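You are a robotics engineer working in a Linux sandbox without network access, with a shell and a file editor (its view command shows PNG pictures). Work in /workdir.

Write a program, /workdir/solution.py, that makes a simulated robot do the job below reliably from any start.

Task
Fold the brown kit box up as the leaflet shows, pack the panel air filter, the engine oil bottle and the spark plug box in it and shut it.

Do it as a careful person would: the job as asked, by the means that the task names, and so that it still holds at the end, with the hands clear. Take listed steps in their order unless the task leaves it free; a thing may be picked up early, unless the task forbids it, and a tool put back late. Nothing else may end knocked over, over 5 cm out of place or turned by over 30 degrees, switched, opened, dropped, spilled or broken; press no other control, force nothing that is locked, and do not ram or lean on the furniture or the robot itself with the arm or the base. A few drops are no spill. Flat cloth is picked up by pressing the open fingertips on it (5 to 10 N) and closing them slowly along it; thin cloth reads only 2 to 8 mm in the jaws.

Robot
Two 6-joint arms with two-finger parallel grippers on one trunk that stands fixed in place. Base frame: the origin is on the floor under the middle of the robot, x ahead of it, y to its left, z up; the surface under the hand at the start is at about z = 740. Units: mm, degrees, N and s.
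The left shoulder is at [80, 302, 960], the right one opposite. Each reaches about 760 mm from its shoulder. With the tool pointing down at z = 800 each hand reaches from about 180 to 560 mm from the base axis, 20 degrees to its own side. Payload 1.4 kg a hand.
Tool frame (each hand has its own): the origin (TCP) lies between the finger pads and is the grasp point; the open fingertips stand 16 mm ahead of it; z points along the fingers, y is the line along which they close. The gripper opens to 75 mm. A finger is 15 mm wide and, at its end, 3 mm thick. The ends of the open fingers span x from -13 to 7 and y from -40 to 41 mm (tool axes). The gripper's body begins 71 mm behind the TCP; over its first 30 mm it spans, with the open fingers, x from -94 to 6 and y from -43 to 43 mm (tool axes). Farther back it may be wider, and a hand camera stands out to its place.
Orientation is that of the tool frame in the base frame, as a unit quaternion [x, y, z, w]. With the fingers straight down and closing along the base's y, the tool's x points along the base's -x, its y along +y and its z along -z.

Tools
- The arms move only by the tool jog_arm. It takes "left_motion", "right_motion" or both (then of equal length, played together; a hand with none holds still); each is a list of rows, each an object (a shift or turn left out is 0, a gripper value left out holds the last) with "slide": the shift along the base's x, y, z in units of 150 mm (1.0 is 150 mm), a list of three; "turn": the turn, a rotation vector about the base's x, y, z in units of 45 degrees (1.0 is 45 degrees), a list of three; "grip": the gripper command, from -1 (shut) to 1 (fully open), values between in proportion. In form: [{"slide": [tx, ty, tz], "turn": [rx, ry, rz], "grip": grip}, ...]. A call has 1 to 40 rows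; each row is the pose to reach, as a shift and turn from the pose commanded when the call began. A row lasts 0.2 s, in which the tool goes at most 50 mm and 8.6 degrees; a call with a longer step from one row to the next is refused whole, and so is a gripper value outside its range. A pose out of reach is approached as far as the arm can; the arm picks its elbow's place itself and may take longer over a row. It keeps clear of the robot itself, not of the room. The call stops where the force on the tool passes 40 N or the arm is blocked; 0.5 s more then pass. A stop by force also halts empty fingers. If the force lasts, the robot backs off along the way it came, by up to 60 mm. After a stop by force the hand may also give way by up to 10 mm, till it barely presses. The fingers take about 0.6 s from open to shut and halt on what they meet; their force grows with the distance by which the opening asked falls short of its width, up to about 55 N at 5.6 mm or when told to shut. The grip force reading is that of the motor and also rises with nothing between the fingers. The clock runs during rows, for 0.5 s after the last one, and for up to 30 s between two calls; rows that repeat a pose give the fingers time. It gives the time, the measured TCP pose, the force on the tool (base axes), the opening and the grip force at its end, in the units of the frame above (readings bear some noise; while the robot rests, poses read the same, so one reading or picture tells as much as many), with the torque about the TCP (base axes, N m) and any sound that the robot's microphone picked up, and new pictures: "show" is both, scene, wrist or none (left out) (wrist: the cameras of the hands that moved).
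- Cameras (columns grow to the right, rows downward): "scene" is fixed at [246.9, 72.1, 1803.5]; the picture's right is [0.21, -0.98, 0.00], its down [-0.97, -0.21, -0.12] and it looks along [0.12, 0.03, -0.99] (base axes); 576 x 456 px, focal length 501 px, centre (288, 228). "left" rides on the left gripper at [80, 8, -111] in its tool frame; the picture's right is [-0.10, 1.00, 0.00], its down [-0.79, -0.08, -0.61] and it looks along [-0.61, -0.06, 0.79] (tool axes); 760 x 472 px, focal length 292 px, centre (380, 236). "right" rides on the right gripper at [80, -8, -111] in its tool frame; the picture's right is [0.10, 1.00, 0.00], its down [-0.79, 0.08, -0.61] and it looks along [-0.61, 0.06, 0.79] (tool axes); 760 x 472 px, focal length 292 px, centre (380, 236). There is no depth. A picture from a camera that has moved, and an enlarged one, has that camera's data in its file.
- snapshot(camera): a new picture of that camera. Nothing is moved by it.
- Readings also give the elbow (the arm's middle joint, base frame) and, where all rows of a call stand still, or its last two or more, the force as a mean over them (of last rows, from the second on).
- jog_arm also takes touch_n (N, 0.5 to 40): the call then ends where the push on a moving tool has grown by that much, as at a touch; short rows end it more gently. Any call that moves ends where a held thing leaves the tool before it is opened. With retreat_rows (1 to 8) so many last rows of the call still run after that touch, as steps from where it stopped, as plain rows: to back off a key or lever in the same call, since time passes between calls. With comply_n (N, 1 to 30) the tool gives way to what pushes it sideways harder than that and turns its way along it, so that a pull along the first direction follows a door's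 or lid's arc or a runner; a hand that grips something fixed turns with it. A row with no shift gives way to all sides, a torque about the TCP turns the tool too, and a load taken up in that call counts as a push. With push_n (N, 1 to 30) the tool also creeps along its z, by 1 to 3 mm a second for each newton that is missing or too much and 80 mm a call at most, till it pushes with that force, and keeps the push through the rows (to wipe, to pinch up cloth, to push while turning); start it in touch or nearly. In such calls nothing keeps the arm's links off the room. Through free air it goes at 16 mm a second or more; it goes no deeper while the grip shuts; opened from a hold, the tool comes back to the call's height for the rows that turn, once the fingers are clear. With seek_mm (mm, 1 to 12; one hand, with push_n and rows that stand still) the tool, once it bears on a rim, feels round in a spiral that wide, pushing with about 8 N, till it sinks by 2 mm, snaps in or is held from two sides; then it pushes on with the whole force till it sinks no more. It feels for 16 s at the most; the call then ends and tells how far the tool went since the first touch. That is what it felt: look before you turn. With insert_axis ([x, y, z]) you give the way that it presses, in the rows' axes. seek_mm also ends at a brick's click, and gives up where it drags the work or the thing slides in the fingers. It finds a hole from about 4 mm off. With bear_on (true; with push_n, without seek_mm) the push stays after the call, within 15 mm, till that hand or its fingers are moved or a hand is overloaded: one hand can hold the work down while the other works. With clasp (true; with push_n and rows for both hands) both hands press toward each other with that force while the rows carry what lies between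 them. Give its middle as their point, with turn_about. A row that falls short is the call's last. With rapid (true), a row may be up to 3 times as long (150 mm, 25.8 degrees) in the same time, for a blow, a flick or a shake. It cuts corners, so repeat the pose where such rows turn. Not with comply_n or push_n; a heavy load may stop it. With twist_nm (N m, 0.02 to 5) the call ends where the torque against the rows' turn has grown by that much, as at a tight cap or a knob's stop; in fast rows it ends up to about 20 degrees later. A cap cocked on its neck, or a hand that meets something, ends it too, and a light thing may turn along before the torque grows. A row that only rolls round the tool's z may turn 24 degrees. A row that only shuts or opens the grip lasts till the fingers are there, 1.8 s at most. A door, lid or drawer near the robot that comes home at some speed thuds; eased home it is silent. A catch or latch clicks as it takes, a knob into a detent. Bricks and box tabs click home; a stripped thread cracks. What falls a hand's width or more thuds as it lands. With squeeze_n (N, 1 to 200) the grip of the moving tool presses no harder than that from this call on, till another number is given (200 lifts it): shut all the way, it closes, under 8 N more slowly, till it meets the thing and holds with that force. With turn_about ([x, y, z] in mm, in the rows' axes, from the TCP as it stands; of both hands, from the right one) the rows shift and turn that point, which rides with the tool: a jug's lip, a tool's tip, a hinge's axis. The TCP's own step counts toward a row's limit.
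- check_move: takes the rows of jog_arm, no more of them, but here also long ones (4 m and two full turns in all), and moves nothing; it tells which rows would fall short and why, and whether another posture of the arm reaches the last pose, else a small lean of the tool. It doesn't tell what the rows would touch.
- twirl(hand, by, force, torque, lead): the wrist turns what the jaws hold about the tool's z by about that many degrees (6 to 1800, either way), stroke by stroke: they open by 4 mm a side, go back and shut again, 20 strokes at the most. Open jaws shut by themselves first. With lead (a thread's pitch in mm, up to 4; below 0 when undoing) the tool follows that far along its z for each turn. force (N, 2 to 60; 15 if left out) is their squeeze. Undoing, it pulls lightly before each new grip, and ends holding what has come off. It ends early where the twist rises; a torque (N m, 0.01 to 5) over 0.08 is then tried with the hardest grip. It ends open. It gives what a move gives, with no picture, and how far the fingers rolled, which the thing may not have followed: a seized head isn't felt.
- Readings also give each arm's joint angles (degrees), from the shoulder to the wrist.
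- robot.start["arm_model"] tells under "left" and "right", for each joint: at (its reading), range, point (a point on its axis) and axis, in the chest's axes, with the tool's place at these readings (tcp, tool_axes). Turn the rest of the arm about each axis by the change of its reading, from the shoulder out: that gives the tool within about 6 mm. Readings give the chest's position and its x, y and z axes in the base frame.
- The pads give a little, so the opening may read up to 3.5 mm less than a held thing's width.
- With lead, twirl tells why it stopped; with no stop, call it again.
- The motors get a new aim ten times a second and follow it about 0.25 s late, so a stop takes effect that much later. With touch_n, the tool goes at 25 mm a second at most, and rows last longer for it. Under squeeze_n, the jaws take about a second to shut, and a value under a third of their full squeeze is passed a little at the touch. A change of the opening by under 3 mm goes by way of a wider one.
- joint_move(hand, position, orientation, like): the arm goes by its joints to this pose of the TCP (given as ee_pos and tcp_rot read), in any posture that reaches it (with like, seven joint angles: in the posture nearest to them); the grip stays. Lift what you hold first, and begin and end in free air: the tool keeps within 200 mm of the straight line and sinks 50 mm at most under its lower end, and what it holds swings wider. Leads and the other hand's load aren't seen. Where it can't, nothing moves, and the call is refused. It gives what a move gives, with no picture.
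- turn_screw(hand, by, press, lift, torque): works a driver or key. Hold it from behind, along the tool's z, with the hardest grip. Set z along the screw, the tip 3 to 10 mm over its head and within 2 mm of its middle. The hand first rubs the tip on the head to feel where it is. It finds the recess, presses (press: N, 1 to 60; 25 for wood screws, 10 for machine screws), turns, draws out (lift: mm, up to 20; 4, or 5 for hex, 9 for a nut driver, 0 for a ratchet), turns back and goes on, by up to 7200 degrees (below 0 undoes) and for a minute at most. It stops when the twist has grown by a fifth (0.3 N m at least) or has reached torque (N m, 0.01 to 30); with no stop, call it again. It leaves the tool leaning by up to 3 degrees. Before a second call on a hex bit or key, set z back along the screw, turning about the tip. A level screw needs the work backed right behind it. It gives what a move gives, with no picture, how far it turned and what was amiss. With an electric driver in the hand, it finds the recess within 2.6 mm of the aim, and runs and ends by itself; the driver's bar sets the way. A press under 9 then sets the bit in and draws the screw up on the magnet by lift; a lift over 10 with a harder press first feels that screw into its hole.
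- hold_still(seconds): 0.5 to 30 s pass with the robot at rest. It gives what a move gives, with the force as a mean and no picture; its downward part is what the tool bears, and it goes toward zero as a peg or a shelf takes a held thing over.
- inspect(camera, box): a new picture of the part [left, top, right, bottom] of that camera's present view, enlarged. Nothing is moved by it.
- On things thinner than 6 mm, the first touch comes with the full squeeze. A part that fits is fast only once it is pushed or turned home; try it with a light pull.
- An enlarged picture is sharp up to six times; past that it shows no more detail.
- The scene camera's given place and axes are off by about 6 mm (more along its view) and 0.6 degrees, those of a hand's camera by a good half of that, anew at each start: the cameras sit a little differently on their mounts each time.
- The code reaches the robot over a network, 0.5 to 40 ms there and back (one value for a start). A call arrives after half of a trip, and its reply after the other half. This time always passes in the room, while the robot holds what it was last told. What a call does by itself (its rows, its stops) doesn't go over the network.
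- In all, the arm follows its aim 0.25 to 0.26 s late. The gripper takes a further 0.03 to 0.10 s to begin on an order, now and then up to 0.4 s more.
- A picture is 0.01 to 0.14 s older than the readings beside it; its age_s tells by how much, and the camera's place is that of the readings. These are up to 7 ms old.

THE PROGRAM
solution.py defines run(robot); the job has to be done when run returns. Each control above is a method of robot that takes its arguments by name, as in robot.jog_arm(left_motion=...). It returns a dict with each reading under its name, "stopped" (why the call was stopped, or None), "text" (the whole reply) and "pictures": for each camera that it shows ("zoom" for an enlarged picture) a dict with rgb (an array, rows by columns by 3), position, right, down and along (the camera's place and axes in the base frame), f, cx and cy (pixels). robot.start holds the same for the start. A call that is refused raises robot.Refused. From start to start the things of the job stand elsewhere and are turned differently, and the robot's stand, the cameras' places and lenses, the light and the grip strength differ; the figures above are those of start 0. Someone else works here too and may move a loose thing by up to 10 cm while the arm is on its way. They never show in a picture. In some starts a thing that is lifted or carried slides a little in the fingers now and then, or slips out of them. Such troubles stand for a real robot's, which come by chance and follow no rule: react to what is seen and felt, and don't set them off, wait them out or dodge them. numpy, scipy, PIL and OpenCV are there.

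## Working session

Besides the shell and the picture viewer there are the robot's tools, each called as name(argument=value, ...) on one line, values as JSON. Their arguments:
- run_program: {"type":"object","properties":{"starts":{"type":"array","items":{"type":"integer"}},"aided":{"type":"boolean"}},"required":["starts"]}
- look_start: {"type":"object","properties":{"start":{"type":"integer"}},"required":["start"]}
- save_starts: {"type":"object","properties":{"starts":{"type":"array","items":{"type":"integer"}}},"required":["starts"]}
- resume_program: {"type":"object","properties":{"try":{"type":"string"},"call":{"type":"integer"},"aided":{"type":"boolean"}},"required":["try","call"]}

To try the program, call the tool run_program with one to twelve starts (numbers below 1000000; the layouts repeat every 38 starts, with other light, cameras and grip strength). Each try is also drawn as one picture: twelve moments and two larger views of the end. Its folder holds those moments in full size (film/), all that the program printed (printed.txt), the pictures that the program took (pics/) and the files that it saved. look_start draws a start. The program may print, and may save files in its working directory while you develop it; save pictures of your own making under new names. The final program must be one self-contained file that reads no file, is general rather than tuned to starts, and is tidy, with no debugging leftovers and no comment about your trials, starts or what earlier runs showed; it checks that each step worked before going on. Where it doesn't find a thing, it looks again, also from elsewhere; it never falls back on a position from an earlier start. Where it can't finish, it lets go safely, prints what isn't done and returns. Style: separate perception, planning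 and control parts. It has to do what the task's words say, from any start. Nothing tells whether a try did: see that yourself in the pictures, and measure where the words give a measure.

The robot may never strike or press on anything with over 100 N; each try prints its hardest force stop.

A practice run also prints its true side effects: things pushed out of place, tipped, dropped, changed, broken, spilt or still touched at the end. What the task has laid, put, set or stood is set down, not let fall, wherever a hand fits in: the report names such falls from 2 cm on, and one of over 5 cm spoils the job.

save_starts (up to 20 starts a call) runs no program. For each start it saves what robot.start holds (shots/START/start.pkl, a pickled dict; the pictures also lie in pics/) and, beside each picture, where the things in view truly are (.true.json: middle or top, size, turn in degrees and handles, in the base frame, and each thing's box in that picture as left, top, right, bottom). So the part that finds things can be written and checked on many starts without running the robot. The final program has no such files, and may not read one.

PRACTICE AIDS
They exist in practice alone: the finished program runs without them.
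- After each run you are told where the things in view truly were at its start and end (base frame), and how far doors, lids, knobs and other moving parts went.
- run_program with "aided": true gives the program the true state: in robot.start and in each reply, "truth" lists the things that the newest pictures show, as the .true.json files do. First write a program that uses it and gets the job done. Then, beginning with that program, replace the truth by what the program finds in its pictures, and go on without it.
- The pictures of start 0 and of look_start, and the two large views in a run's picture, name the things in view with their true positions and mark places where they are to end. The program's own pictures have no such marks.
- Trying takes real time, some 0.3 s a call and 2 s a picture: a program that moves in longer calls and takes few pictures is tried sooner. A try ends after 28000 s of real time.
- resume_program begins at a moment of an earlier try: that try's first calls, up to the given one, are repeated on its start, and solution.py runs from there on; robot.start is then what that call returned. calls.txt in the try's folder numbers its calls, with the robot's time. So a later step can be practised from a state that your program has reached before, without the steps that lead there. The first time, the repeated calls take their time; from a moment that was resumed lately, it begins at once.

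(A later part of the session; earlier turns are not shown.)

View /workdir/tmp/a.png

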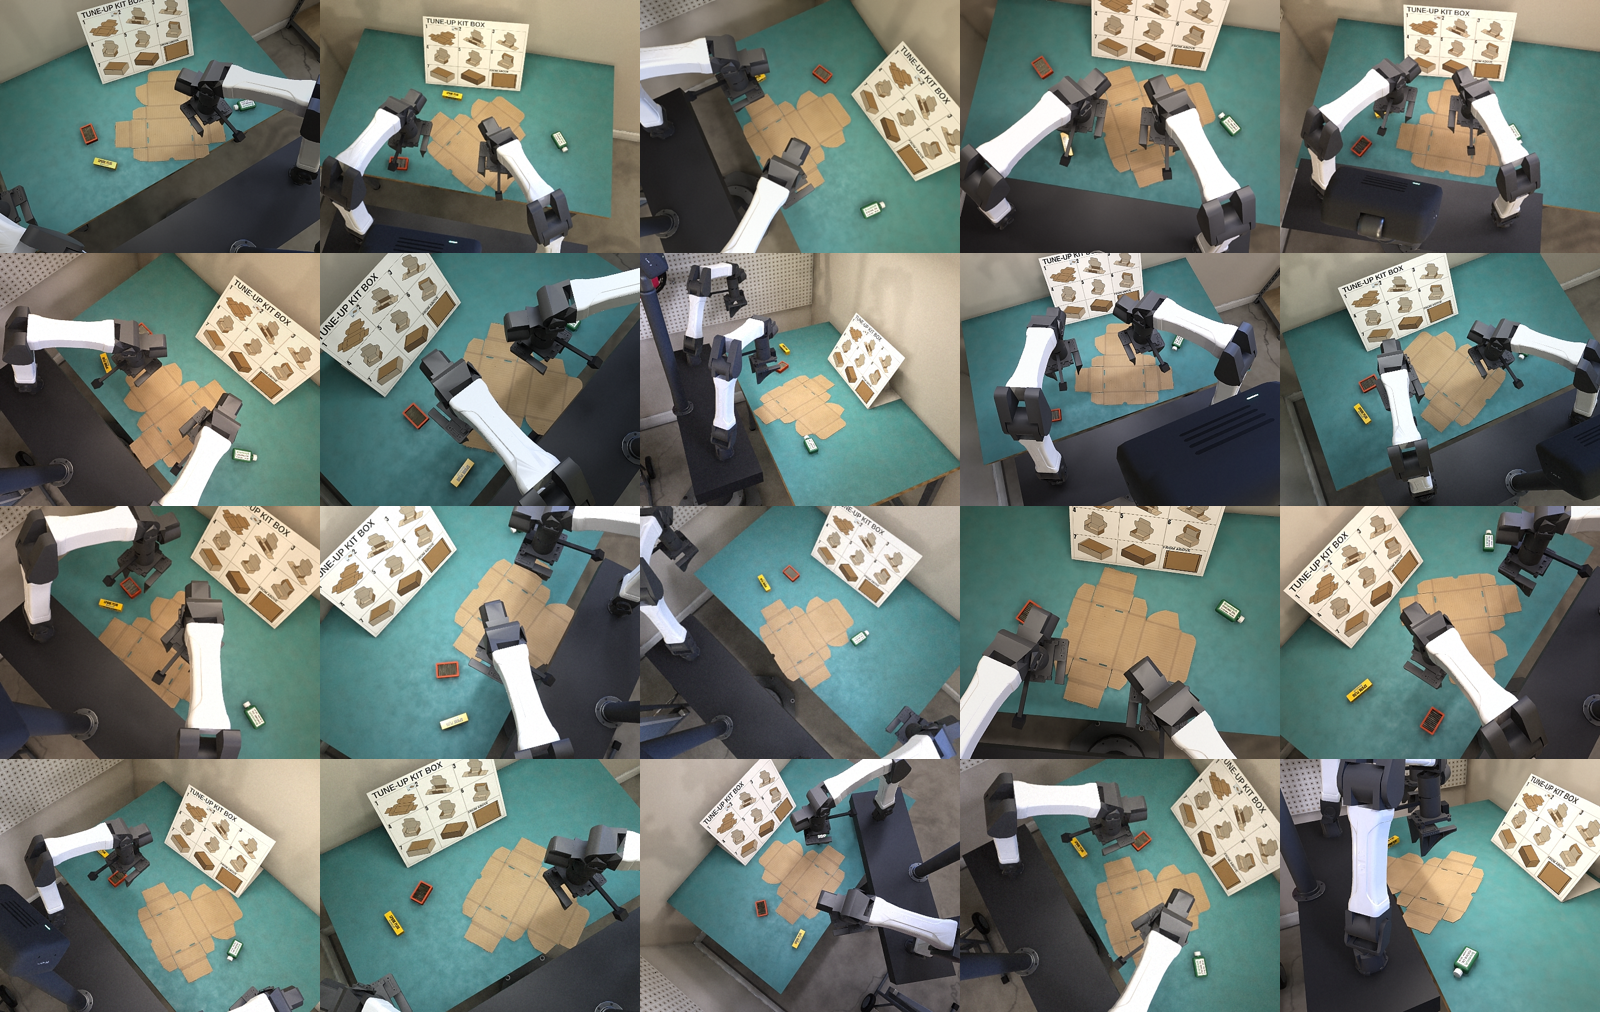

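run_program(starts=[7007,7019,7008,7004,7013,7006,4941,5264,5390,7003,7011,7017], aided=true)

```text
start 7007: the program ran to its end; ended at 758 s after 551 calls; force stops 2, the hardest at 45 N; side effects: none; picture: runs/113_start7007/film.png
truly, at the start (base frame, mm): brown kit box middle [469.0, -19.0, 741.0], turned -164.0 degrees; panel air filter middle [485.0, 219.0, 750.0], turned -152.0 degrees; brown kit box inside top [470.0, -23.0, 743.0], turned -164.0 degrees; engine oil bottle middle [410.0, -314.0, 752.0], turned 89.0 degrees; spark plug box middle [561.0, 361.0, 752.0], turned -83.0 degrees; brown kit box right inner wall middle [289.0, -69.0, 741.0], turned to 0.0 degrees (shut 90.0, open 0.0); brown kit box right wall top middle [319.0, -61.0, 741.0], turned to 0.0 degrees (shut 90.0, open 0.0); brown kit box right outer wall middle [351.0, -52.0, 741.0], turned to -0.0 degrees (shut 90.0, open 0.0); brown kit box right front ear middle [333.0, 33.0, 741.0], turned to -0.0 degrees (shut 90.0, open 0.0); brown kit box right back ear middle [380.0, -134.0, 741.0], turned to 0.0 degrees (shut 90.0, open 0.0); brown kit box right lid wing middle [416.0, -216.0, 741.0], turned to 0.0 degrees (shut 90.0, open 0.0); brown kit box front wall middle [445.0, 66.0, 741.0], turned to 0.0 degrees (shut 90.0, open 0.0); brown kit box back wall middle [492.0, -104.0, 741.0], turned to -0.0 degrees (shut 90.0, open 0.0); brown kit box lid middle [516.0, -187.0, 741.0], turned to -0.0 degrees (shut 90.0, open 0.0); brown kit box left outer wall middle [586.0, 14.0, 741.0], turned to -0.0 degrees (shut 90.0, open 0.0); brown kit box left front ear middle [557.0, 96.0, 741.0], turned to -0.0 degrees (shut 90.0, open 0.0)
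truly, at the end (base frame, mm): brown kit box middle [426.0, 3.0, 741.0], turned -90.0 degrees; engine oil bottle middle [430.0, -43.0, 755.0], turned -178.0 degrees; spark plug box middle [429.0, 3.0, 755.0], turned 0.0 degrees; brown kit box right wall top middle [427.0, -87.0, 799.0], turned to 92.7 degrees (shut 90.0, open 0.0); brown kit box left wall top middle [426.0, 93.0, 800.0], turned to 86.6 degrees (shut 90.0, open 0.0); brown kit box right front ear middle [391.0, -87.0, 772.0], turned to 89.5 degrees (shut 90.0, open 0.0); brown kit box left front ear middle [391.0, 93.0, 772.0], turned to 89.5 degrees (shut 90.0, open 0.0); brown kit box right outer wall middle [427.0, -91.0, 771.0], turned to 89.5 degrees (shut 90.0, open 0.0); brown kit box left outer wall middle [426.0, 96.0, 771.0], turned to 89.5 degrees (shut 90.0, open 0.0); brown kit box right inner wall middle [427.0, -84.0, 771.0], turned to 86.6 degrees (shut 90.0, open 0.0); brown kit box left inner wall middle [426.0, 89.0, 771.0], turned to 92.7 degrees (shut 90.0, open 0.0); brown kit box right lid wing middle [431.0, -80.0, 776.0], turned to 88.9 degrees (shut 90.0, open 0.0)
truly, parts that move: brown kit box right inner wall turns from 90 (shut) to 0 (open) degrees: 0 at the start, 0 to 109.8 on the way, 86.6 at the end; brown kit box right wall top turns from 90 (shut) to 0 (open) degrees: 0 at the start, 0 to 95.4 on the way, 92.7 at the end; brown kit box right outer wall turns from 90 (shut) to 0 (open) degrees: -0 at the start, -0 to 90.7 on the way, 89.5 at the end; brown kit box right front ear turns from 90 (shut) to 0 (open) degrees: -0 at the start, -10.6 to 172 on the way, 89.5 at the end; brown kit box right back ear turns from 90 (shut) to 0 (open) degrees: 0 at the start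, -8 to 172 on the way, 89.5 at the end; brown kit box right lid wing turns from 90 (shut) to 0 (open) degrees: 0 at the start, -0.2 to 90.6 on the way, 88.9 at the end; brown kit box front wall turns from 90 (shut) to 0 (open) degrees: 0 at the start, 0 to 139.8 on the way, 84.7 at the end; brown kit box back wall turns from 90 (shut) to 0 (open) degrees: -0 at the start, -0 to 139.4 on the way, 86.9 at the end

start 7019: the program ran to its end; ended at 765 s after 557 calls; force stops 3, the hardest at 52 N; side effects: none; picture: runs/113_start7019/film.png
truly, at the start (base frame, mm): brown kit box middle [361.0, -11.0, 741.0], turned 42.0 degrees; panel air filter middle [426.0, 366.0, 750.0], turned 75.0 degrees; brown kit box inside top [359.0, -8.0, 743.0], turned 42.0 degrees; engine oil bottle middle [282.0, -325.0, 752.0], turned -146.0 degrees; spark plug box middle [270.0, 320.0, 752.0], turned 28.0 degrees; brown kit box right lid wing middle [322.0, 189.0, 741.0], turned to 0.0 degrees (shut 90.0, open 0.0); brown kit box left outer wall middle [270.0, -92.0, 741.0], turned to -0.0 degrees (shut 90.0, open 0.0); brown kit box left back ear middle [217.0, -23.0, 741.0], turned to 0.0 degrees (shut 90.0, open 0.0); brown kit box left wall top middle [245.0, -114.0, 741.0], turned to 0.0 degrees (shut 90.0, open 0.0); brown kit box back wall middle [303.0, 55.0, 741.0], turned to -0.0 degrees (shut 90.0, open 0.0); brown kit box left inner wall middle [221.0, -135.0, 741.0], turned to 0.0 degrees (shut 90.0, open 0.0); brown kit box right back ear middle [391.0, 131.0, 741.0], turned to 0.0 degrees (shut 90.0, open 0.0); brown kit box left front ear middle [332.0, -153.0, 741.0], turned to -0.0 degrees (shut 90.0, open 0.0); brown kit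 box left lid wing middle [167.0, 52.0, 741.0], turned to 0.0 degrees (shut 90.0, open 0.0); brown kit box lid middle [246.0, 119.0, 741.0], turned to -0.0 degrees (shut 90.0, open 0.0); brown kit box tuck flap middle [191.0, 181.0, 741.0], turned to -0.0 degrees (shut 90.0, open 0.0)
truly, at the end (base frame, mm): brown kit box middle [428.0, -6.0, 741.0], turned -90.0 degrees; spark plug box middle [426.0, -7.0, 755.0], turned 1.0 degrees; brown kit box right wall top middle [429.0, -96.0, 799.0], turned to 92.8 degrees (shut 90.0, open 0.0); brown kit box right front ear middle [393.0, -96.0, 771.0], turned to 89.5 degrees (shut 90.0, open 0.0); brown kit box left wall top middle [428.0, 85.0, 799.0], turned to 93.7 degrees (shut 90.0, open 0.0); brown kit box right outer wall middle [429.0, -99.0, 771.0], turned to 89.5 degrees (shut 90.0, open 0.0); brown kit box left outer wall middle [428.0, 88.0, 771.0], turned to 89.5 degrees (shut 90.0, open 0.0); brown kit box right lid wing middle [431.0, -88.0, 776.0], turned to 88.9 degrees (shut 90.0, open 0.0); brown kit box left inner wall middle [428.0, 81.0, 771.0], turned to 85.6 degrees (shut 90.0, open 0.0)
truly, parts that move: brown kit box right lid wing turns from 90 (shut) to 0 (open) degrees: 0 at the start, -0.7 to 91.4 on the way, 88.9 at the end; brown kit box left outer wall turns from 90 (shut) to 0 (open) degrees: -0 at the start, -0 to 90.8 on the way, 89.5 at the end; brown kit box left back ear turns from 90 (shut) to 0 (open) degrees: 0 at the start, -3.3 to 171.4 on the way, 89.5 at the end; brown kit box left wall top turns from 90 (shut) to 0 (open) degrees: 0 at the start, 0 to 94.9 on the way, 93.7 at the end; brown kit box back wall turns from 90 (shut) to 0 (open) degrees: -0 at the start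, -0 to 140 on the way, 88.5 at the end; brown kit box left inner wall turns from 90 (shut) to 0 (open) degrees: 0 at the start, 0 to 110.7 on the way, 85.6 at the end; brown kit box right back ear turns from 90 (shut) to 0 (open) degrees: 0 at the start, -8.8 to 170.9 on the way, 89.5 at the end; brown kit box left front ear turns from 90 (shut) to 0 (open) degrees: -0 at the start, -17.6 to 172 on the way, 89.5 at the end

start 7008: the program ran to its end; ended at 705 s after 518 calls; force stops 1, the hardest at 42 N; side effects: none; picture: runs/113_start7008/film.png
truly, at the start (base frame, mm): brown kit box middle [349.0, -46.0, 741.0], turned -108.0 degrees; panel air filter middle [292.0, 293.0, 750.0], turned 81.0 degrees; brown kit box inside top [353.0, -47.0, 743.0], turned -108.0 degrees; engine oil bottle middle [431.0, -340.0, 752.0], turned 133.0 degrees; spark plug box middle [573.0, 160.0, 752.0], turned 71.0 degrees; brown kit box left inner wall middle [407.0, 132.0, 741.0], turned to 0.0 degrees (shut 90.0, open 0.0); brown kit box left wall top middle [397.0, 101.0, 741.0], turned to 0.0 degrees (shut 90.0, open 0.0); brown kit box left front ear middle [303.0, 92.0, 741.0], turned to -0.0 degrees (shut 90.0, open 0.0); brown kit box left outer wall middle [387.0, 71.0, 741.0], turned to -0.0 degrees (shut 90.0, open 0.0); brown kit box right outer wall middle [311.0, -162.0, 741.0], turned to -0.0 degrees (shut 90.0, open 0.0); brown kit box right front ear middle [230.0, -129.0, 741.0], turned to -0.0 degrees (shut 90.0, open 0.0); brown kit box right wall top middle [300.0, -193.0, 741.0], turned to 0.0 degrees (shut 90.0, open 0.0); brown kit box front wall middle [265.0, -18.0, 741.0], turned to 0.0 degrees (shut 90.0,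 open 0.0); brown kit box right back ear middle [395.0, -183.0, 741.0], turned to 0.0 degrees (shut 90.0, open 0.0); brown kit box left back ear middle [467.0, 37.0, 741.0], turned to 0.0 degrees (shut 90.0, open 0.0); brown kit box right inner wall middle [290.0, -223.0, 741.0], turned to 0.0 degrees (shut 90.0, open 0.0)
truly, at the end (base frame, mm): spark plug box middle [424.0, 0.0, 755.0], turned 1.0 degrees; brown kit box left wall top middle [420.0, 90.0, 800.0], turned to 87.5 degrees (shut 90.0, open 0.0); brown kit box right front ear middle [389.0, -91.0, 772.0], turned to 89.5 degrees (shut 90.0, open 0.0); brown kit box right wall top middle [424.0, -90.0, 799.0], turned to 92.7 degrees (shut 90.0, open 0.0); brown kit box left outer wall middle [420.0, 93.0, 771.0], turned to 89.5 degrees (shut 90.0, open 0.0); brown kit box right outer wall middle [424.0, -94.0, 771.0], turned to 89.5 degrees (shut 90.0, open 0.0); brown kit box left inner wall middle [420.0, 86.0, 771.0], turned to 91.8 degrees (shut 90.0, open 0.0); brown kit box left lid wing middle [424.0, 82.0, 776.0], turned to 88.9 degrees (shut 90.0, open 0.0); brown kit box right inner wall middle [424.0, -87.0, 771.0], turned to 86.6 degrees (shut 90.0, open 0.0); brown kit box right lid wing middle [428.0, -83.0, 776.0], turned to 88.9 degrees (shut 90.0, open 0.0)
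truly, parts that move: brown kit box left inner wall turns from 90 (shut) to 0 (open) degrees: 0 at the start, 0 to 107.5 on the way, 91.8 at the end; brown kit box left wall top turns from 90 (shut) to 0 (open) degrees: 0 at the start, 0 to 88.7 on the way, 87.5 at the end; brown kit box left front ear turns from 90 (shut) to 0 (open) degrees: -0 at the start, -10.8 to 172 on the way, 89.5 at the end; brown kit box left outer wall turns from 90 (shut) to 0 (open) degrees: -0 at the start, -0 to 90.7 on the way, 89.5 at the end; brown kit box right outer wall turns from 90 (shut) to 0 (open) degrees: -0 at the start, -0 to 90.7 on the way, 89.5 at the end; brown kit box right front ear turns from 90 (shut) to 0 (open) degrees: -0 at the start, -10.8 to 172 on the way, 89.5 at the end; brown kit box right wall top turns from 90 (shut) to 0 (open) degrees: 0 at the start, 0 to 95 on the way, 92.7 at the end; brown kit box front wall turns from 90 (shut) to 0 (open) degrees: 0 at the start, 0 to 139.9 on the way, 84.7 at the end

start 7004: the program ran to its end; ended at 832 s after 606 calls; force stops 6, the hardest at 52 N; side effects: none; picture: runs/113_start7004/film.png
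truly, at the start (base frame, mm): brown kit box middle [327.0, -94.0, 741.0], turned -92.0 degrees; panel air filter middle [264.0, 256.0, 750.0], turned 151.0 degrees; brown kit box inside top [331.0, -94.0, 743.0], turned -92.0 degrees; engine oil bottle middle [401.0, -337.0, 752.0], turned -144.0 degrees; spark plug box middle [424.0, 191.0, 752.0], turned -59.0 degrees; brown kit box left inner wall middle [333.0, 93.0, 741.0], turned to 0.0 degrees (shut 90.0, open 0.0); brown kit box left wall top middle [332.0, 61.0, 741.0], turned to 0.0 degrees (shut 90.0, open 0.0); brown kit box left outer wall middle [331.0, 28.0, 741.0], turned to -0.0 degrees (shut 90.0, open 0.0); brown kit box left front ear middle [244.0, 25.0, 741.0], turned to -0.0 degrees (shut 90.0, open 0.0); brown kit box left back ear middle [417.0, 19.0, 741.0], turned to 0.0 degrees (shut 90.0, open 0.0); brown kit box front wall middle [239.0, -91.0, 741.0], turned to 0.0 degrees (shut 90.0, open 0.0); brown kit box right outer wall middle [323.0, -216.0, 741.0], turned to -0.0 degrees (shut 90.0, open 0.0); brown kit box right front ear middle [236.0, -207.0, 741.0], turned to -0.0 degrees (shut 90.0, open 0.0); brown kit box right wall top middle [322.0, -249.0, 741.0], turned to 0.0 degrees (shut 90.0, open 0.0); brown kit box back wall middle [415.0, -97.0, 741.0], turned to -0.0 degrees (shut 90.0, open 0.0); brown kit box right back ear middle [410.0, -213.0, 741.0], turned to 0.0 degrees (shut 90.0, open 0.0)
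truly, at the end (base frame, mm): brown kit box middle [421.0, 0.0, 741.0], turned -90.0 degrees; panel air filter middle [403.0, 455.0, 750.0], turned -167.0 degrees; brown kit box inside top [425.0, 0.0, 743.0], turned -90.0 degrees; engine oil bottle middle [376.0, -532.0, 752.0], turned 162.0 degrees; spark plug box middle [570.0, 264.0, 752.0], turned -1.0 degrees; brown kit box left wall top middle [421.0, 129.0, 790.0], turned to 63.4 degrees (shut 90.0, open 0.0); brown kit box right inner wall middle [421.0, -186.0, 742.0], turned to 0.5 degrees (shut 90.0, open 0.0); brown kit box left inner wall middle [421.0, 103.0, 807.0], turned to 35.3 degrees (shut 90.0, open 0.0); brown kit box right wall top middle [421.0, -154.0, 742.0], turned to 0.6 degrees (shut 90.0, open 0.0); brown kit box right front ear middle [385.0, -89.0, 772.0], turned to 91.8 degrees (shut 90.0, open 0.0); brown kit box left front ear middle [384.0, 85.0, 772.0], turned to 101.6 degrees (shut 90.0, open 0.0); brown kit box left outer wall middle [421.0, 112.0, 764.0], turned to 51.0 degrees (shut 90.0, open 0.0); brown kit box right outer wall middle [421.0, -122.0, 742.0], turned to 0.2 degrees (shut 90.0, open 0.0); brown kit box left lid wing middle [512.0, 104.0, 854.0], turned to 0.0 degrees (shut 90.0, open 0.0); brown kit box right lid wing middle [512.0, -103.0, 854.0], turned to 0.0 degrees (shut 90.0, open 0.0); brown kit box right back ear middle [462.0, -89.0, 775.0], turned to 91.5 degrees (shut 90.0, open 0.0)
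truly, parts that move: brown kit box left inner wall turns from 90 (shut) to 0 (open) degrees: 0 at the start, 0 to 108.7 on the way, 35.3 at the end; brown kit box left wall top turns from 90 (shut) to 0 (open) degrees: 0 at the start, 0 to 115.1 on the way, 63.4 at the end; brown kit box left outer wall turns from 90 (shut) to 0 (open) degrees: -0 at the start, -0 to 90.8 on the way, 51 at the end; brown kit box left front ear turns from 90 (shut) to 0 (open) degrees: -0 at the start, -16.7 to 172 on the way, 101.6 at the end; brown kit box left back ear turns from 90 (shut) to 0 (open) degrees: 0 at the start, -3.3 to 171.9 on the way, 101.4 at the end; brown kit box front wall turns from 90 (shut) to 0 (open) degrees: 0 at the start, 0 to 142.3 on the way, 84.4 at the end; brown kit box right outer wall turns from 90 (shut) to 0 (open) degrees: -0 at the start, -0 to 2.5 on the way, 0.2 at the end; brown kit box right front ear turns from 90 (shut) to 0 (open) degrees: -0 at the start, -16.7 to 172 on the way, 91.8 at the end

start 7013: the program ran to its end; ended at 648 s after 449 calls; force stops 3, the hardest at 47 N; side effects: none; picture: runs/113_start7013/film.png
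truly, at the start (base frame, mm): brown kit box middle [500.0, 77.0, 741.0], turned 169.0 degrees; panel air filter middle [545.0, 303.0, 750.0], turned 151.0 degrees; brown kit box inside top [499.0, 73.0, 743.0], turned 169.0 degrees; engine oil bottle middle [602.0, -311.0, 752.0], turned -121.0 degrees; spark plug box middle [386.0, 291.0, 752.0], turned -95.0 degrees; brown kit box right front ear middle [403.0, 185.0, 741.0], turned to -0.0 degrees (shut 90.0, open 0.0); brown kit box right inner wall middle [317.0, 114.0, 741.0], turned to 0.0 degrees (shut 90.0, open 0.0); brown kit box right wall top middle [348.0, 108.0, 741.0], turned to 0.0 degrees (shut 90.0, open 0.0); brown kit box right outer wall middle [380.0, 101.0, 741.0], turned to -0.0 degrees (shut 90.0, open 0.0); brown kit box right lid wing middle [364.0, -75.0, 741.0], turned to 0.0 degrees (shut 90.0, open 0.0); brown kit box front wall middle [517.0, 163.0, 741.0], turned to 0.0 degrees (shut 90.0, open 0.0); brown kit box right back ear middle [369.0, 15.0, 741.0], turned to 0.0 degrees (shut 90.0, open 0.0); brown kit box lid middle [465.0, -94.0, 741.0], turned to -0.0 degrees (shut 90.0, open 0.0); brown kit box tuck flap middle [449.0, -175.0, 741.0], turned to -0.0 degrees (shut 90.0, open 0.0); brown kit box back wall middle [482.0, -9.0, 741.0], turned to -0.0 degrees (shut 90.0, open 0.0); brown kit box left front ear middle [630.0, 140.0, 741.0], turned to -0.0 degrees (shut 90.0, open 0.0)
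truly, at the end (base frame, mm): brown kit box middle [424.0, 3.0, 741.0], turned -91.0 degrees; spark plug box middle [425.0, 3.0, 755.0], turned 179.0 degrees; brown kit box left wall top middle [426.0, 93.0, 800.0], turned to 88.9 degrees (shut 90.0, open 0.0); brown kit box right wall top middle [421.0, -87.0, 799.0], turned to 92.8 degrees (shut 90.0, open 0.0); brown kit box right front ear middle [386.0, -86.0, 772.0], turned to 89.5 degrees (shut 90.0, open 0.0); brown kit box left outer wall middle [426.0, 97.0, 771.0], turned to 89.5 degrees (shut 90.0, open 0.0); brown kit box right outer wall middle [421.0, -90.0, 771.0], turned to 89.5 degrees (shut 90.0, open 0.0); brown kit box left inner wall middle [426.0, 89.0, 771.0], turned to 90.4 degrees (shut 90.0, open 0.0); brown kit box left lid wing middle [429.0, 85.0, 776.0], turned to 88.9 degrees (shut 90.0, open 0.0); brown kit box right inner wall middle [421.0, -83.0, 771.0], turned to 86.5 degrees (shut 90.0, open 0.0); brown kit box right lid wing middle [425.0, -79.0, 776.0], turned to 88.9 degrees (shut 90.0, open 0.0)
truly, parts that move: brown kit box right front ear turns from 90 (shut) to 0 (open) degrees: -0 at the start, -11 to 172 on the way, 89.5 at the end; brown kit box right inner wall turns from 90 (shut) to 0 (open) degrees: 0 at the start, 0 to 110.2 on the way, 86.5 at the end; brown kit box right wall top turns from 90 (shut) to 0 (open) degrees: 0 at the start, 0 to 98.3 on the way, 92.8 at the end; brown kit box right outer wall turns from 90 (shut) to 0 (open) degrees: -0 at the start, -0 to 90.6 on the way, 89.5 at the end; brown kit box right lid wing turns from 90 (shut) to 0 (open) degrees: 0 at the start, -0.7 to 91.6 on the way, 88.9 at the end; brown kit box front wall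 turns from 90 (shut) to 0 (open) degrees: 0 at the start, 0 to 140 on the way, 84.7 at the end; brown kit box right back ear turns from 90 (shut) to 0 (open) degrees: 0 at the start, -7.2 to 170.4 on the way, 89.5 at the end; brown kit box lid turns from 90 (shut) to 0 (open) degrees: -0 at the start, -26.2 to 94.4 on the way, 94.3 at the end

start 7006: the program ran to its end; ended at 700 s after 511 calls; force stops 2, the hardest at 41 N; side effects: none; picture: runs/113_start7006/film.png
truly, at the start (base frame, mm): brown kit box middle [386.0, 91.0, 741.0], turned 119.0 degrees; panel air filter middle [497.0, 335.0, 750.0], turned 177.0 degrees; brown kit box inside top [382.0, 89.0, 743.0], turned 119.0 degrees; engine oil bottle middle [344.0, -247.0, 752.0], turned 4.0 degrees; spark plug box middle [272.0, 364.0, 752.0], turned 95.0 degrees; brown kit box lid middle [233.0, 6.0, 741.0], turned to -0.0 degrees (shut 90.0, open 0.0); brown kit box back wall middle [309.0, 48.0, 741.0], turned to -0.0 degrees (shut 90.0, open 0.0); brown kit box left lid wing middle [282.0, -85.0, 741.0], turned to 0.0 degrees (shut 90.0, open 0.0); brown kit box left back ear middle [366.0, -53.0, 741.0], turned to 0.0 degrees (shut 90.0, open 0.0); brown kit box right inner wall middle [295.0, 254.0, 741.0], turned to 0.0 degrees (shut 90.0, open 0.0); brown kit box right wall top middle [311.0, 226.0, 741.0], turned to 0.0 degrees (shut 90.0, open 0.0); brown kit box tuck flap middle [161.0, -34.0, 741.0], turned to -0.0 degrees (shut 90.0, open 0.0); brown kit box right outer wall middle [326.0, 198.0, 741.0], turned to -0.0 degrees (shut 90.0, open 0.0); brown kit box right lid wing middle [182.0, 96.0, 741.0], turned to 0.0 degrees (shut 90.0, open 0.0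); brown kit box right front ear middle [405.0, 234.0, 741.0], turned to -0.0 degrees (shut 90.0, open 0.0); brown kit box right back ear middle [254.0, 150.0, 741.0], turned to 0.0 degrees (shut 90.0, open 0.0)
truly, at the end (base frame, mm): spark plug box middle [441.0, 0.0, 755.0], turned 1.0 degrees; brown kit box left wall top middle [437.0, 91.0, 799.0], turned to 93.8 degrees (shut 90.0, open 0.0); brown kit box right front ear middle [406.0, -90.0, 771.0], turned to 89.5 degrees (shut 90.0, open 0.0); brown kit box right wall top middle [441.0, -89.0, 799.0], turned to 93.1 degrees (shut 90.0, open 0.0); brown kit box left outer wall middle [437.0, 95.0, 771.0], turned to 89.5 degrees (shut 90.0, open 0.0); brown kit box right outer wall middle [441.0, -92.0, 771.0], turned to 89.5 degrees (shut 90.0, open 0.0); brown kit box left inner wall middle [437.0, 88.0, 771.0], turned to 85.5 degrees (shut 90.0, open 0.0); brown kit box left lid wing middle [440.0, 84.0, 776.0], turned to 88.9 degrees (shut 90.0, open 0.0); brown kit box right inner wall middle [441.0, -85.0, 771.0], turned to 86.2 degrees (shut 90.0, open 0.0); brown kit box right lid wing middle [444.0, -81.0, 776.0], turned to 88.9 degrees (shut 90.0, open 0.0)
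truly, parts that move: brown kit box lid turns from 90 (shut) to 0 (open) degrees: -0 at the start, -26.4 to 93.9 on the way, 93.8 at the end; brown kit box back wall turns from 90 (shut) to 0 (open) degrees: -0 at the start, -0 to 138.2 on the way, 88.5 at the end; brown kit box left lid wing turns from 90 (shut) to 0 (open) degrees: 0 at the start, -0.2 to 94.2 on the way, 88.9 at the end; brown kit box left back ear turns from 90 (shut) to 0 (open) degrees: 0 at the start, -3.2 to 172 on the way, 89.5 at the end; brown kit box right inner wall turns from 90 (shut) to 0 (open) degrees: 0 at the start, 0 to 110.4 on the way, 86.2 at the end; brown kit box right wall top turns from 90 (shut) to 0 (open) degrees: 0 at the start, 0 to 98.5 on the way, 93.1 at the end; brown kit box tuck flap turns from 90 (shut) to 0 (open) degrees: -0 at the start, -1.1 to 106.9 on the way, 85.3 at the end; brown kit box right outer wall turns from 90 (shut) to 0 (open) degrees: -0 at the start, -0 to 90.7 on the way, 89.5 at the end

start 4941: the program ran to its end; ended at 738 s after 539 calls; force stops 0; side effects: none; picture: runs/113_start4941/film.png
truly, at the start (base frame, mm): brown kit box middle [417.0, -51.0, 741.0], turned 91.0 degrees; panel air filter middle [596.0, 143.0, 750.0], turned -24.0 degrees; brown kit box inside top [413.0, -51.0, 743.0], turned 91.0 degrees; engine oil bottle middle [429.0, -459.0, 752.0], turned -24.0 degrees; spark plug box middle [413.0, 407.0, 752.0], turned -27.0 degrees; brown kit box left back ear middle [331.0, -168.0, 741.0], turned to 0.0 degrees (shut 90.0, open 0.0); brown kit box left outer wall middle [418.0, -173.0, 741.0], turned to -0.0 degrees (shut 90.0, open 0.0); brown kit box left wall top middle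 [418.0, -206.0, 741.0], turned to 0.0 degrees (shut 90.0, open 0.0); brown kit box left inner wall middle [419.0, -238.0, 741.0], turned to 0.0 degrees (shut 90.0, open 0.0); brown kit box back wall middle [328.0, -52.0, 741.0], turned to -0.0 degrees (shut 90.0, open 0.0); brown kit box left lid wing middle [242.0, -156.0, 741.0], turned to 0.0 degrees (shut 90.0, open 0.0); brown kit box left front ear middle [505.0, -166.0, 741.0], turned to -0.0 degrees (shut 90.0, open 0.0); brown kit box lid middle [242.0, -53.0, 741.0], turned to -0.0 degrees (shut 90.0, open 0.0); brown kit box front wall middle [504.0, -50.0, 741.0], turned to 0.0 degrees (shut 90.0, open 0.0); brown kit box tuck flap middle [159.0, -54.0, 741.0], turned to -0.0 degrees (shut 90.0, open 0.0); brown kit box right back ear middle [329.0, 64.0, 741.0], turned to 0.0 degrees (shut 90.0, open 0.0)
truly, at the end (base frame, mm): brown kit box middle [425.0, -1.0, 741.0], turned -89.0 degrees; spark plug box middle [426.0, -2.0, 755.0], turned 2.0 degrees; brown kit box left wall top middle [423.0, 89.0, 799.0], turned to 91.9 degrees (shut 90.0, open 0.0); brown kit box right front ear middle [392.0, -92.0, 771.0], turned to 89.5 degrees (shut 90.0, open 0.0); brown kit box right wall top middle [427.0, -91.0, 799.0], turned to 92.4 degrees (shut 90.0, open 0.0); brown kit box left outer wall middle [423.0, 93.0, 771.0], turned to 89.5 degrees (shut 90.0, open 0.0); brown kit box right outer wall middle [427.0, -94.0, 771.0], turned to 89.5 degrees (shut 90.0, open 0.0); brown kit box left inner wall middle [423.0, 86.0, 771.0], turned to 87.4 degrees (shut 90.0, open 0.0); brown kit box left lid wing middle [426.0, 82.0, 776.0], turned to 88.9 degrees (shut 90.0, open 0.0); brown kit box right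 inner wall middle [427.0, -87.0, 771.0], turned to 86.9 degrees (shut 90.0, open 0.0); brown kit box right lid wing middle [430.0, -83.0, 776.0], turned to 88.9 degrees (shut 90.0, open 0.0)
truly, parts that move: brown kit box left back ear turns from 90 (shut) to 0 (open) degrees: 0 at the start, -3.4 to 171 on the way, 89.5 at the end; brown kit box left outer wall turns from 90 (shut) to 0 (open) degrees: -0 at the start, -0 to 90.8 on the way, 89.5 at the end; brown kit box left wall top turns from 90 (shut) to 0 (open) degrees: 0 at the start, 0 to 93.3 on the way, 91.9 at the end; brown kit box left inner wall turns from 90 (shut) to 0 (open) degrees: 0 at the start, 0 to 107.4 on the way, 87.4 at the end; brown kit box back wall turns from 90 (shut) to 0 (open) degrees: -0 at the start, -0 to 139.4 on the way, 87.7 at the end; brown kit box left lid wing turns from 90 (shut) to 0 (open) degrees: 0 at the start, 0 to 96.1 on the way, 88.9 at the end; brown kit box left front ear turns from 90 (shut) to 0 (open) degrees: -0 at the start, -16.5 to 172 on the way, 89.5 at the end; brown kit box lid turns from 90 (shut) to 0 (open) degrees: -0 at the start, -27.9 to 94.6 on the way, 94.6 at the end

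start 5264: the program ran to its end; ended at 750 s after 543 calls; force stops 3, the hardest at 51 N; side effects: none; picture: runs/113_start5264/film.png
truly, at the start (base frame, mm): brown kit box middle [395.0, 50.0, 741.0], turned -103.0 degrees; panel air filter middle [624.0, 298.0, 750.0], turned 89.0 degrees; brown kit box inside top [399.0, 49.0, 743.0], turned -103.0 degrees; engine oil bottle middle [614.0, -149.0, 752.0], turned -11.0 degrees; spark plug box middle [498.0, 354.0, 752.0], turned 75.0 degrees; brown kit box right inner wall middle [353.0, -131.0, 741.0], turned to 0.0 degrees (shut 90.0, open 0.0); brown kit box right wall top middle [360.0, -100.0, 741.0], turned to 0.0 degrees (shut 90.0, open 0.0); brown kit box left inner wall middle [438.0, 232.0, 741.0], turned to 0.0 degrees (shut 90.0, open 0.0); brown kit box right back ear middle [453.0, -82.0, 741.0], turned to 0.0 degrees (shut 90.0, open 0.0); brown kit box right outer wall middle [367.0, -69.0, 741.0], turned to -0.0 degrees (shut 90.0, open 0.0)
truly, at the end (base frame, mm): spark plug box middle [420.0, -3.0, 755.0], turned -1.0 degrees; brown kit box right wall top middle [417.0, -91.0, 799.0], turned to 92.6 degrees (shut 90.0, open 0.0); brown kit box right front ear middle [382.0, -91.0, 772.0], turned to 89.5 degrees (shut 90.0, open 0.0); brown kit box left wall top middle [419.0, 90.0, 800.0], turned to 89.9 degrees (shut 90.0, open 0.0); brown kit box right outer wall middle [417.0, -94.0, 771.0], turned to 89.5 degrees (shut 90.0, open 0.0); brown kit box left outer wall middle [419.0, 93.0, 771.0], turned to 89.5 degrees (shut 90.0, open 0.0); brown kit box left inner wall middle [419.0, 86.0, 771.0], turned to 89.4 degrees (shut 90.0, open 0.0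); brown kit box right lid wing middle [420.0, -83.0, 776.0], turned to 88.9 degrees (shut 90.0, open 0.0)
truly, parts that move: brown kit box right inner wall turns from 90 (shut) to 0 (open) degrees: 0 at the start, 0 to 110.7 on the way, 86.6 at the end; brown kit box right wall top turns from 90 (shut) to 0 (open) degrees: 0 at the start, 0 to 97.6 on the way, 92.6 at the end; brown kit box left inner wall turns from 90 (shut) to 0 (open) degrees: 0 at the start, 0 to 111.1 on the way, 89.4 at the end; brown kit box right back ear turns from 90 (shut) to 0 (open) degrees: 0 at the start, -6.2 to 170.8 on the way, 89.5 at the end; brown kit box right outer wall turns from 90 (shut) to 0 (open) degrees: -0 at the start, -0 to 90.7 on the way, 89.5 at the end; brown kit box left front ear turns from 90 (shut) to 0 (open) degrees: -0 at the start, -14.4 to 172 on the way, 89.5 at the end; brown kit box left wall top turns from 90 (shut) to 0 (open) degrees: 0 at the start, 0 to 92.7 on the way, 89.9 at the end; brown kit box left outer wall turns from 90 (shut) to 0 (open) degrees: -0 at the start, -0 to 90.8 on the way, 89.5 at the end

start 5390: the program ran to its end; ended at 744 s after 547 calls; force stops 1, the hardest at 41 N; side effects: none; picture: runs/113_start5390/film.png
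truly, at the start (base frame, mm): brown kit box middle [388.0, -102.0, 741.0], turned 112.0 degrees; panel air filter middle [473.0, 212.0, 750.0], turned -146.0 degrees; brown kit box inside top [384.0, -104.0, 743.0], turned 112.0 degrees; engine oil bottle middle [374.0, -400.0, 752.0], turned -132.0 degrees; spark plug box middle [316.0, 186.0, 752.0], turned 89.0 degrees; brown kit box back wall middle [306.0, -135.0, 741.0], turned to -0.0 degrees (shut 90.0, open 0.0); brown kit box left back ear middle [351.0, -242.0, 741.0], turned to 0.0 degrees (shut 90.0, open 0.0); brown kit box left outer wall middle [433.0, -216.0, 741.0], turned to -0.0 degrees (shut 90.0, open 0.0); brown kit box left wall top middle [445.0, -246.0, 741.0], turned to 0.0 degrees (shut 90.0, open 0.0); brown kit box left lid wing middle [263.0, -264.0, 741.0], turned to 0.0 degrees (shut 90.0, open 0.0); brown kit box lid middle [226.0, -167.0, 741.0], turned to -0.0 degrees (shut 90.0, open 0.0); brown kit box left inner wall middle [457.0, -275.0, 741.0], turned to 0.0 degrees (shut 90.0, open 0.0); brown kit box front wall middle [469.0, -69.0, 741.0], turned to 0.0 degrees (shut 90.0, open 0.0); brown kit box left front ear middle [511.0, -177.0, 741.0], turned to -0.0 degrees (shut 90.0, open 0.0); brown kit box right back ear middle [264.0, -27.0, 741.0], turned to 0.0 degrees (shut 90.0, open 0.0); brown kit box right outer wall middle [342.0, 12.0, 741.0], turned to -0.0 degrees (shut 90.0, open 0.0)
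truly, at the end (base frame, mm): spark plug box middle [432.0, 4.0, 755.0], turned -178.0 degrees; brown kit box left wall top middle [426.0, 94.0, 800.0], turned to 88.2 degrees (shut 90.0, open 0.0); brown kit box right front ear middle [398.0, -87.0, 772.0], turned to 89.5 degrees (shut 90.0, open 0.0); brown kit box right wall top middle [434.0, -86.0, 799.0], turned to 91.4 degrees (shut 90.0, open 0.0); brown kit box left outer wall middle [426.0, 98.0, 771.0], turned to 89.5 degrees (shut 90.0, open 0.0); brown kit box left inner wall middle [427.0, 91.0, 771.0], turned to 91.1 degrees (shut 90.0, open 0.0); brown kit box left lid wing middle [429.0, 87.0, 776.0], turned to 88.9 degrees (shut 90.0, open 0.0); brown kit box right outer wall middle [434.0, -89.0, 771.0], turned to 89.5 degrees (shut 90.0, open 0.0); brown kit box right inner wall middle [434.0, -82.0, 771.0], turned to 87.9 degrees (shut 90.0, open 0.0); brown kit box right lid wing middle [436.0, -78.0, 776.0], turned to 88.9 degrees (shut 90.0, open 0.0)
truly, parts that move: brown kit box back wall turns from 90 (shut) to 0 (open) degrees: -0 at the start, -0 to 139.6 on the way, 89.1 at the end; brown kit box left back ear turns from 90 (shut) to 0 (open) degrees: 0 at the start, -8 to 167.7 on the way, 89.5 at the end; brown kit box left outer wall turns from 90 (shut) to 0 (open) degrees: -0 at the start, -0 to 90.7 on the way, 89.5 at the end; brown kit box left wall top turns from 90 (shut) to 0 (open) degrees: 0 at the start, -0.1 to 90.2 on the way, 88.2 at the end; brown kit box left lid wing turns from 90 (shut) to 0 (open) degrees: 0 at the start, -0.4 to 93.4 on the way, 88.9 at the end; brown kit box lid turns from 90 (shut) to 0 (open) degrees: -0 at the start, -27.6 to 93.2 on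 the way, 93.2 at the end; brown kit box left inner wall turns from 90 (shut) to 0 (open) degrees: 0 at the start, -0.1 to 110.2 on the way, 91.1 at the end; brown kit box front wall turns from 90 (shut) to 0 (open) degrees: 0 at the start, 0 to 141.3 on the way, 84.5 at the end

start 7003: the program ran to its end; ended at 658 s after 459 calls; force stops 1, the hardest at 41 N; side effects: none; picture: runs/113_start7003/film.png
truly, at the start (base frame, mm): brown kit box middle [412.0, -45.0, 741.0], turned -153.0 degrees; panel air filter middle [569.0, 317.0, 750.0], turned 44.0 degrees; brown kit box inside top [414.0, -49.0, 743.0], turned -153.0 degrees; engine oil bottle middle [465.0, -371.0, 752.0], turned 47.0 degrees; spark plug box middle [305.0, 175.0, 752.0], turned 24.0 degrees; brown kit box right outer wall middle [303.0, -101.0, 741.0], turned to -0.0 degrees (shut 90.0, open 0.0); brown kit box right wall top middle [274.0, -115.0, 741.0], turned to 0.0 degrees (shut 90.0, open 0.0); brown kit box right back ear middle [348.0, -175.0, 741.0], turned to 0.0 degrees (shut 90.0, open 0.0); brown kit box right inner wall middle [246.0, -130.0, 741.0], turned to 0.0 degrees (shut 90.0, open 0.0); brown kit box front wall middle [372.0, 33.0, 741.0], turned to 0.0 degrees (shut 90.0, open 0.0); brown kit box right front ear middle [269.0, -20.0, 741.0], turned to -0.0 degrees (shut 90.0, open 0.0); brown kit box back wall middle [452.0, -124.0, 741.0], turned to -0.0 degrees (shut 90.0, open 0.0); brown kit box right lid wing middle [400.0, -248.0, 741.0], turned to 0.0 degrees (shut 90.0, open 0.0); brown kit box left front ear middle [476.0, 85.0, 741.0], turned to -0.0 degrees (shut 90.0, open 0.0); brown kit box lid middle [491.0, -200.0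, 741.0], turned to -0.0 degrees (shut 90.0, open 0.0); brown kit box left outer wall middle [521.0, 11.0, 741.0], turned to -0.0 degrees (shut 90.0, open 0.0)
truly, at the end (base frame, mm): spark plug box middle [441.0, -2.0, 755.0], turned 1.0 degrees; brown kit box right front ear middle [406.0, -93.0, 772.0], turned to 89.5 degrees (shut 90.0, open 0.0); brown kit box right wall top middle [441.0, -92.0, 799.0], turned to 92.6 degrees (shut 90.0, open 0.0); brown kit box left wall top middle [438.0, 88.0, 800.0], turned to 88.1 degrees (shut 90.0, open 0.0); brown kit box right outer wall middle [441.0, -95.0, 771.0], turned to 89.5 degrees (shut 90.0, open 0.0); brown kit box left outer wall middle [438.0, 92.0, 771.0], turned to 89.5 degrees (shut 90.0, open 0.0); brown kit box right inner wall middle [441.0, -88.0, 771.0], turned to 86.7 degrees (shut 90.0, open 0.0); brown kit box right lid wing middle [444.0, -84.0, 776.0], turned to 88.9 degrees (shut 90.0, open 0.0); brown kit box left inner wall middle [438.0, 85.0, 771.0], turned to 91.6 degrees (shut 90.0, open 0.0)
truly, parts that move: brown kit box right outer wall turns from 90 (shut) to 0 (open) degrees: -0 at the start, -0 to 90.7 on the way, 89.5 at the end; brown kit box right wall top turns from 90 (shut) to 0 (open) degrees: 0 at the start, 0 to 94.8 on the way, 92.6 at the end; brown kit box right back ear turns from 90 (shut) to 0 (open) degrees: 0 at the start, -6.6 to 170.5 on the way, 89.5 at the end; brown kit box right inner wall turns from 90 (shut) to 0 (open) degrees: 0 at the start, 0 to 111.5 on the way, 86.7 at the end; brown kit box front wall turns from 90 (shut) to 0 (open) degrees: 0 at the start, 0 to 142.1 on the way, 84.6 at the end; brown kit box right front ear turns from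 90 (shut) to 0 (open) degrees: -0 at the start, -16.1 to 172 on the way, 89.5 at the end; brown kit box back wall turns from 90 (shut) to 0 (open) degrees: -0 at the start, -0 to 138.6 on the way, 88.5 at the end; brown kit box right lid wing turns from 90 (shut) to 0 (open) degrees: 0 at the start, -0.4 to 91.4 on the way, 88.9 at the end

start 7011: the program ran to its end; ended at 725 s after 533 calls; force stops 0; side effects: none; picture: runs/113_start7011/film.png
truly, at the start (base frame, mm): brown kit box middle [384.0, -169.0, 741.0], turned 83.0 degrees; panel air filter middle [436.0, 116.0, 750.0], turned 34.0 degrees; brown kit box inside top [380.0, -168.0, 743.0], turned 83.0 degrees; engine oil bottle middle [469.0, -471.0, 752.0], turned 62.0 degrees; spark plug box middle [335.0, 245.0, 752.0], turned 48.0 degrees; brown kit box right back ear middle [312.0, -43.0, 741.0], turned to 0.0 degrees (shut 90.0, open 0.0); brown kit box right lid wing middle [223.0, -44.0, 741.0], turned to 0.0 degrees (shut 90.0, open 0.0); brown kit box left back ear middle [283.0, -273.0, 741.0], turned to 0.0 degrees (shut 90.0, open 0.0); brown kit box right inner wall middle [408.0, 16.0, 741.0], turned to 0.0 degrees (shut 90.0, open 0.0); brown kit box left outer wall middle [368.0, -290.0, 741.0], turned to -0.0 degrees (shut 90.0, open 0.0); brown kit box right wall top middle [403.0, -15.0, 741.0], turned to 0.0 degrees (shut 90.0, open 0.0); brown kit box left wall top middle [364.0, -323.0, 741.0], turned to 0.0 degrees (shut 90.0, open 0.0); brown kit box right outer wall middle [399.0, -48.0, 741.0], turned to -0.0 degrees (shut 90.0, open 0.0); brown kit box back wall middle [296.0, -158.0, 741.0], turned to -0.0 degrees (shut 90.0, open 0.0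); brown kit box left lid wing middle [196.0, -249.0, 741.0], turned to 0.0 degrees (shut 90.0, open 0.0); brown kit box left inner wall middle [360.0, -354.0, 741.0], turned to 0.0 degrees (shut 90.0, open 0.0)
truly, at the end (base frame, mm): brown kit box middle [424.0, 3.0, 741.0], turned -88.0 degrees; spark plug box middle [426.0, 3.0, 755.0], turned 3.0 degrees; brown kit box left wall top middle [420.0, 94.0, 800.0], turned to 87.8 degrees (shut 90.0, open 0.0); brown kit box right front ear middle [392.0, -88.0, 772.0], turned to 89.5 degrees (shut 90.0, open 0.0); brown kit box right wall top middle [428.0, -87.0, 799.0], turned to 92.8 degrees (shut 90.0, open 0.0); brown kit box left outer wall middle [420.0, 97.0, 771.0], turned to 89.5 degrees (shut 90.0, open 0.0); brown kit box left inner wall middle [420.0, 90.0, 771.0], turned to 91.5 degrees (shut 90.0, open 0.0); brown kit box left lid wing middle [424.0, 86.0, 776.0], turned to 88.9 degrees (shut 90.0, open 0.0); brown kit box right outer wall middle [428.0, -90.0, 771.0], turned to 89.5 degrees (shut 90.0, open 0.0); brown kit box right inner wall middle [428.0, -83.0, 771.0], turned to 86.5 degrees (shut 90.0, open 0.0); brown kit box right lid wing middle [431.0, -79.0, 776.0], turned to 88.9 degrees (shut 90.0, open 0.0)
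truly, parts that move: brown kit box right back ear turns from 90 (shut) to 0 (open) degrees: 0 at the start, -9.9 to 172 on the way, 89.5 at the end; brown kit box right lid wing turns from 90 (shut) to 0 (open) degrees: 0 at the start, 0 to 91.8 on the way, 88.9 at the end; brown kit box left back ear turns from 90 (shut) to 0 (open) degrees: 0 at the start, -9.9 to 165.4 on the way, 89.5 at the end; brown kit box right inner wall turns from 90 (shut) to 0 (open) degrees: 0 at the start, 0 to 111.1 on the way, 86.5 at the end; brown kit box left outer wall turns from 90 (shut) to 0 (open) degrees: -0 at the start, -0 to 90.7 on the way, 89.5 at the end; brown kit box right wall top turns from 90 (shut) to 0 (open) degrees: 0 at the start, 0 to 95.5 on the way, 92.8 at the end; brown kit box left wall top turns from 90 (shut) to 0 (open) degrees: 0 at the start, 0 to 94.5 on the way, 87.8 at the end; brown kit box right outer wall turns from 90 (shut) to 0 (open) degrees: -0 at the start, -0 to 90.8 on the way, 89.5 at the end

start 7017: the program ran to its end; ended at 701 s after 502 calls; force stops 1, the hardest at 40 N; side effects: none; picture: runs/113_start7017/film.png
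truly, at the start (base frame, mm): brown kit box middle [418.0, -51.0, 741.0], turned -137.0 degrees; panel air filter middle [671.0, 37.0, 750.0], turned 94.0 degrees; brown kit box inside top [421.0, -54.0, 743.0], turned -137.0 degrees; engine oil bottle middle [327.0, -282.0, 752.0], turned -142.0 degrees; spark plug box middle [518.0, 201.0, 752.0], turned -127.0 degrees; brown kit box right back ear middle [393.0, -194.0, 741.0], turned to 0.0 degrees (shut 90.0, open 0.0); brown kit box right wall top middle [306.0, -158.0, 741.0], turned to 0.0 degrees (shut 90.0, open 0.0); brown kit box right inner wall middle [282.0, -180.0, 741.0], turned to 0.0 degrees (shut 90.0, open 0.0); brown kit box right outer wall middle [329.0, -135.0, 741.0], turned to -0.0 degrees (shut 90.0, open 0.0); brown kit box right lid wing middle [464.0, -250.0, 741.0], turned to 0.0 degrees (shut 90.0, open 0.0); brown kit box right front ear middle [274.0, -68.0, 741.0], turned to -0.0 degrees (shut 90.0, open 0.0); brown kit box back wall middle [479.0, -115.0, 741.0], turned to -0.0 degrees (shut 90.0, open 0.0); brown kit box lid middle [538.0, -178.0, 741.0], turned to -0.0 degrees (shut 90.0, open 0.0); brown kit box front wall middle [358.0, 12.0, 741.0], turned to 0.0 degrees (shut 90.0, open 0.0); brown kit box left front ear middle [442.0, 92.0, 741.0], turned to -0.0 degrees (shut 90.0, open 0.0); brown kit box tuck flap middle [595.0, -238.0, 741.0], turned to -0.0 degrees (shut 90.0, open 0.0)
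truly, at the end (base frame, mm): spark plug box middle [439.0, 7.0, 755.0], turned -179.0 degrees; brown kit box left wall top middle [435.0, 98.0, 800.0], turned to 86.9 degrees (shut 90.0, open 0.0); brown kit box right front ear middle [403.0, -84.0, 771.0], turned to 89.5 degrees (shut 90.0, open 0.0); brown kit box right wall top middle [439.0, -83.0, 799.0], turned to 92.9 degrees (shut 90.0, open 0.0); brown kit box left outer wall middle [435.0, 101.0, 771.0], turned to 89.5 degrees (shut 90.0, open 0.0); brown kit box right outer wall middle [439.0, -86.0, 771.0], turned to 89.5 degrees (shut 90.0, open 0.0); brown kit box left inner wall middle [435.0, 94.0, 771.0], turned to 92.4 degrees (shut 90.0, open 0.0); brown kit box left lid wing middle [437.0, 90.0, 776.0], turned to 88.9 degrees (shut 90.0, open 0.0); brown kit box right inner wall middle [439.0, -79.0, 771.0], turned to 86.4 degrees (shut 90.0, open 0.0); brown kit box right lid wing middle [441.0, -75.0, 776.0], turned to 88.9 degrees (shut 90.0, open 0.0); box leaflet middle [645.0, -404.0, 873.0], turned -136.0 degrees
truly, parts that move: brown kit box right back ear turns from 90 (shut) to 0 (open) degrees: 0 at the start, -8.6 to 172 on the way, 89.5 at the end; brown kit box right wall top turns from 90 (shut) to 0 (open) degrees: 0 at the start, 0 to 94 on the way, 92.9 at the end; brown kit box right inner wall turns from 90 (shut) to 0 (open) degrees: 0 at the start, 0 to 110.9 on the way, 86.4 at the end; brown kit box right outer wall turns from 90 (shut) to 0 (open) degrees: -0 at the start, -0 to 90.7 on the way, 89.5 at the end; brown kit box right lid wing turns from 90 (shut) to 0 (open) degrees: 0 at the start, 0 to 93.5 on the way, 88.9 at the end; brown kit box right front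 ear turns from 90 (shut) to 0 (open) degrees: -0 at the start, -9.5 to 172 on the way, 89.5 at the end; brown kit box back wall turns from 90 (shut) to 0 (open) degrees: -0 at the start, -0 to 139.3 on the way, 89.1 at the end; brown kit box lid turns from 90 (shut) to 0 (open) degrees: -0 at the start, -25.8 to 93.2 on the way, 93.2 at the end
```

```bash
cd /workdir; ./sm 112
```

```text
*:  cl=0 rolls= tk= 
grep: runs/112_start*/log.txt: No such file or directory
grep: runs/112_start*/log.txt: No such file or directory
grep: runs/112_start*/log.txt: No such file or directory
grep: runs/112_start*/log.txt: No such file or directory
grep: runs/112_start*/log.txt: No such file or directory
```

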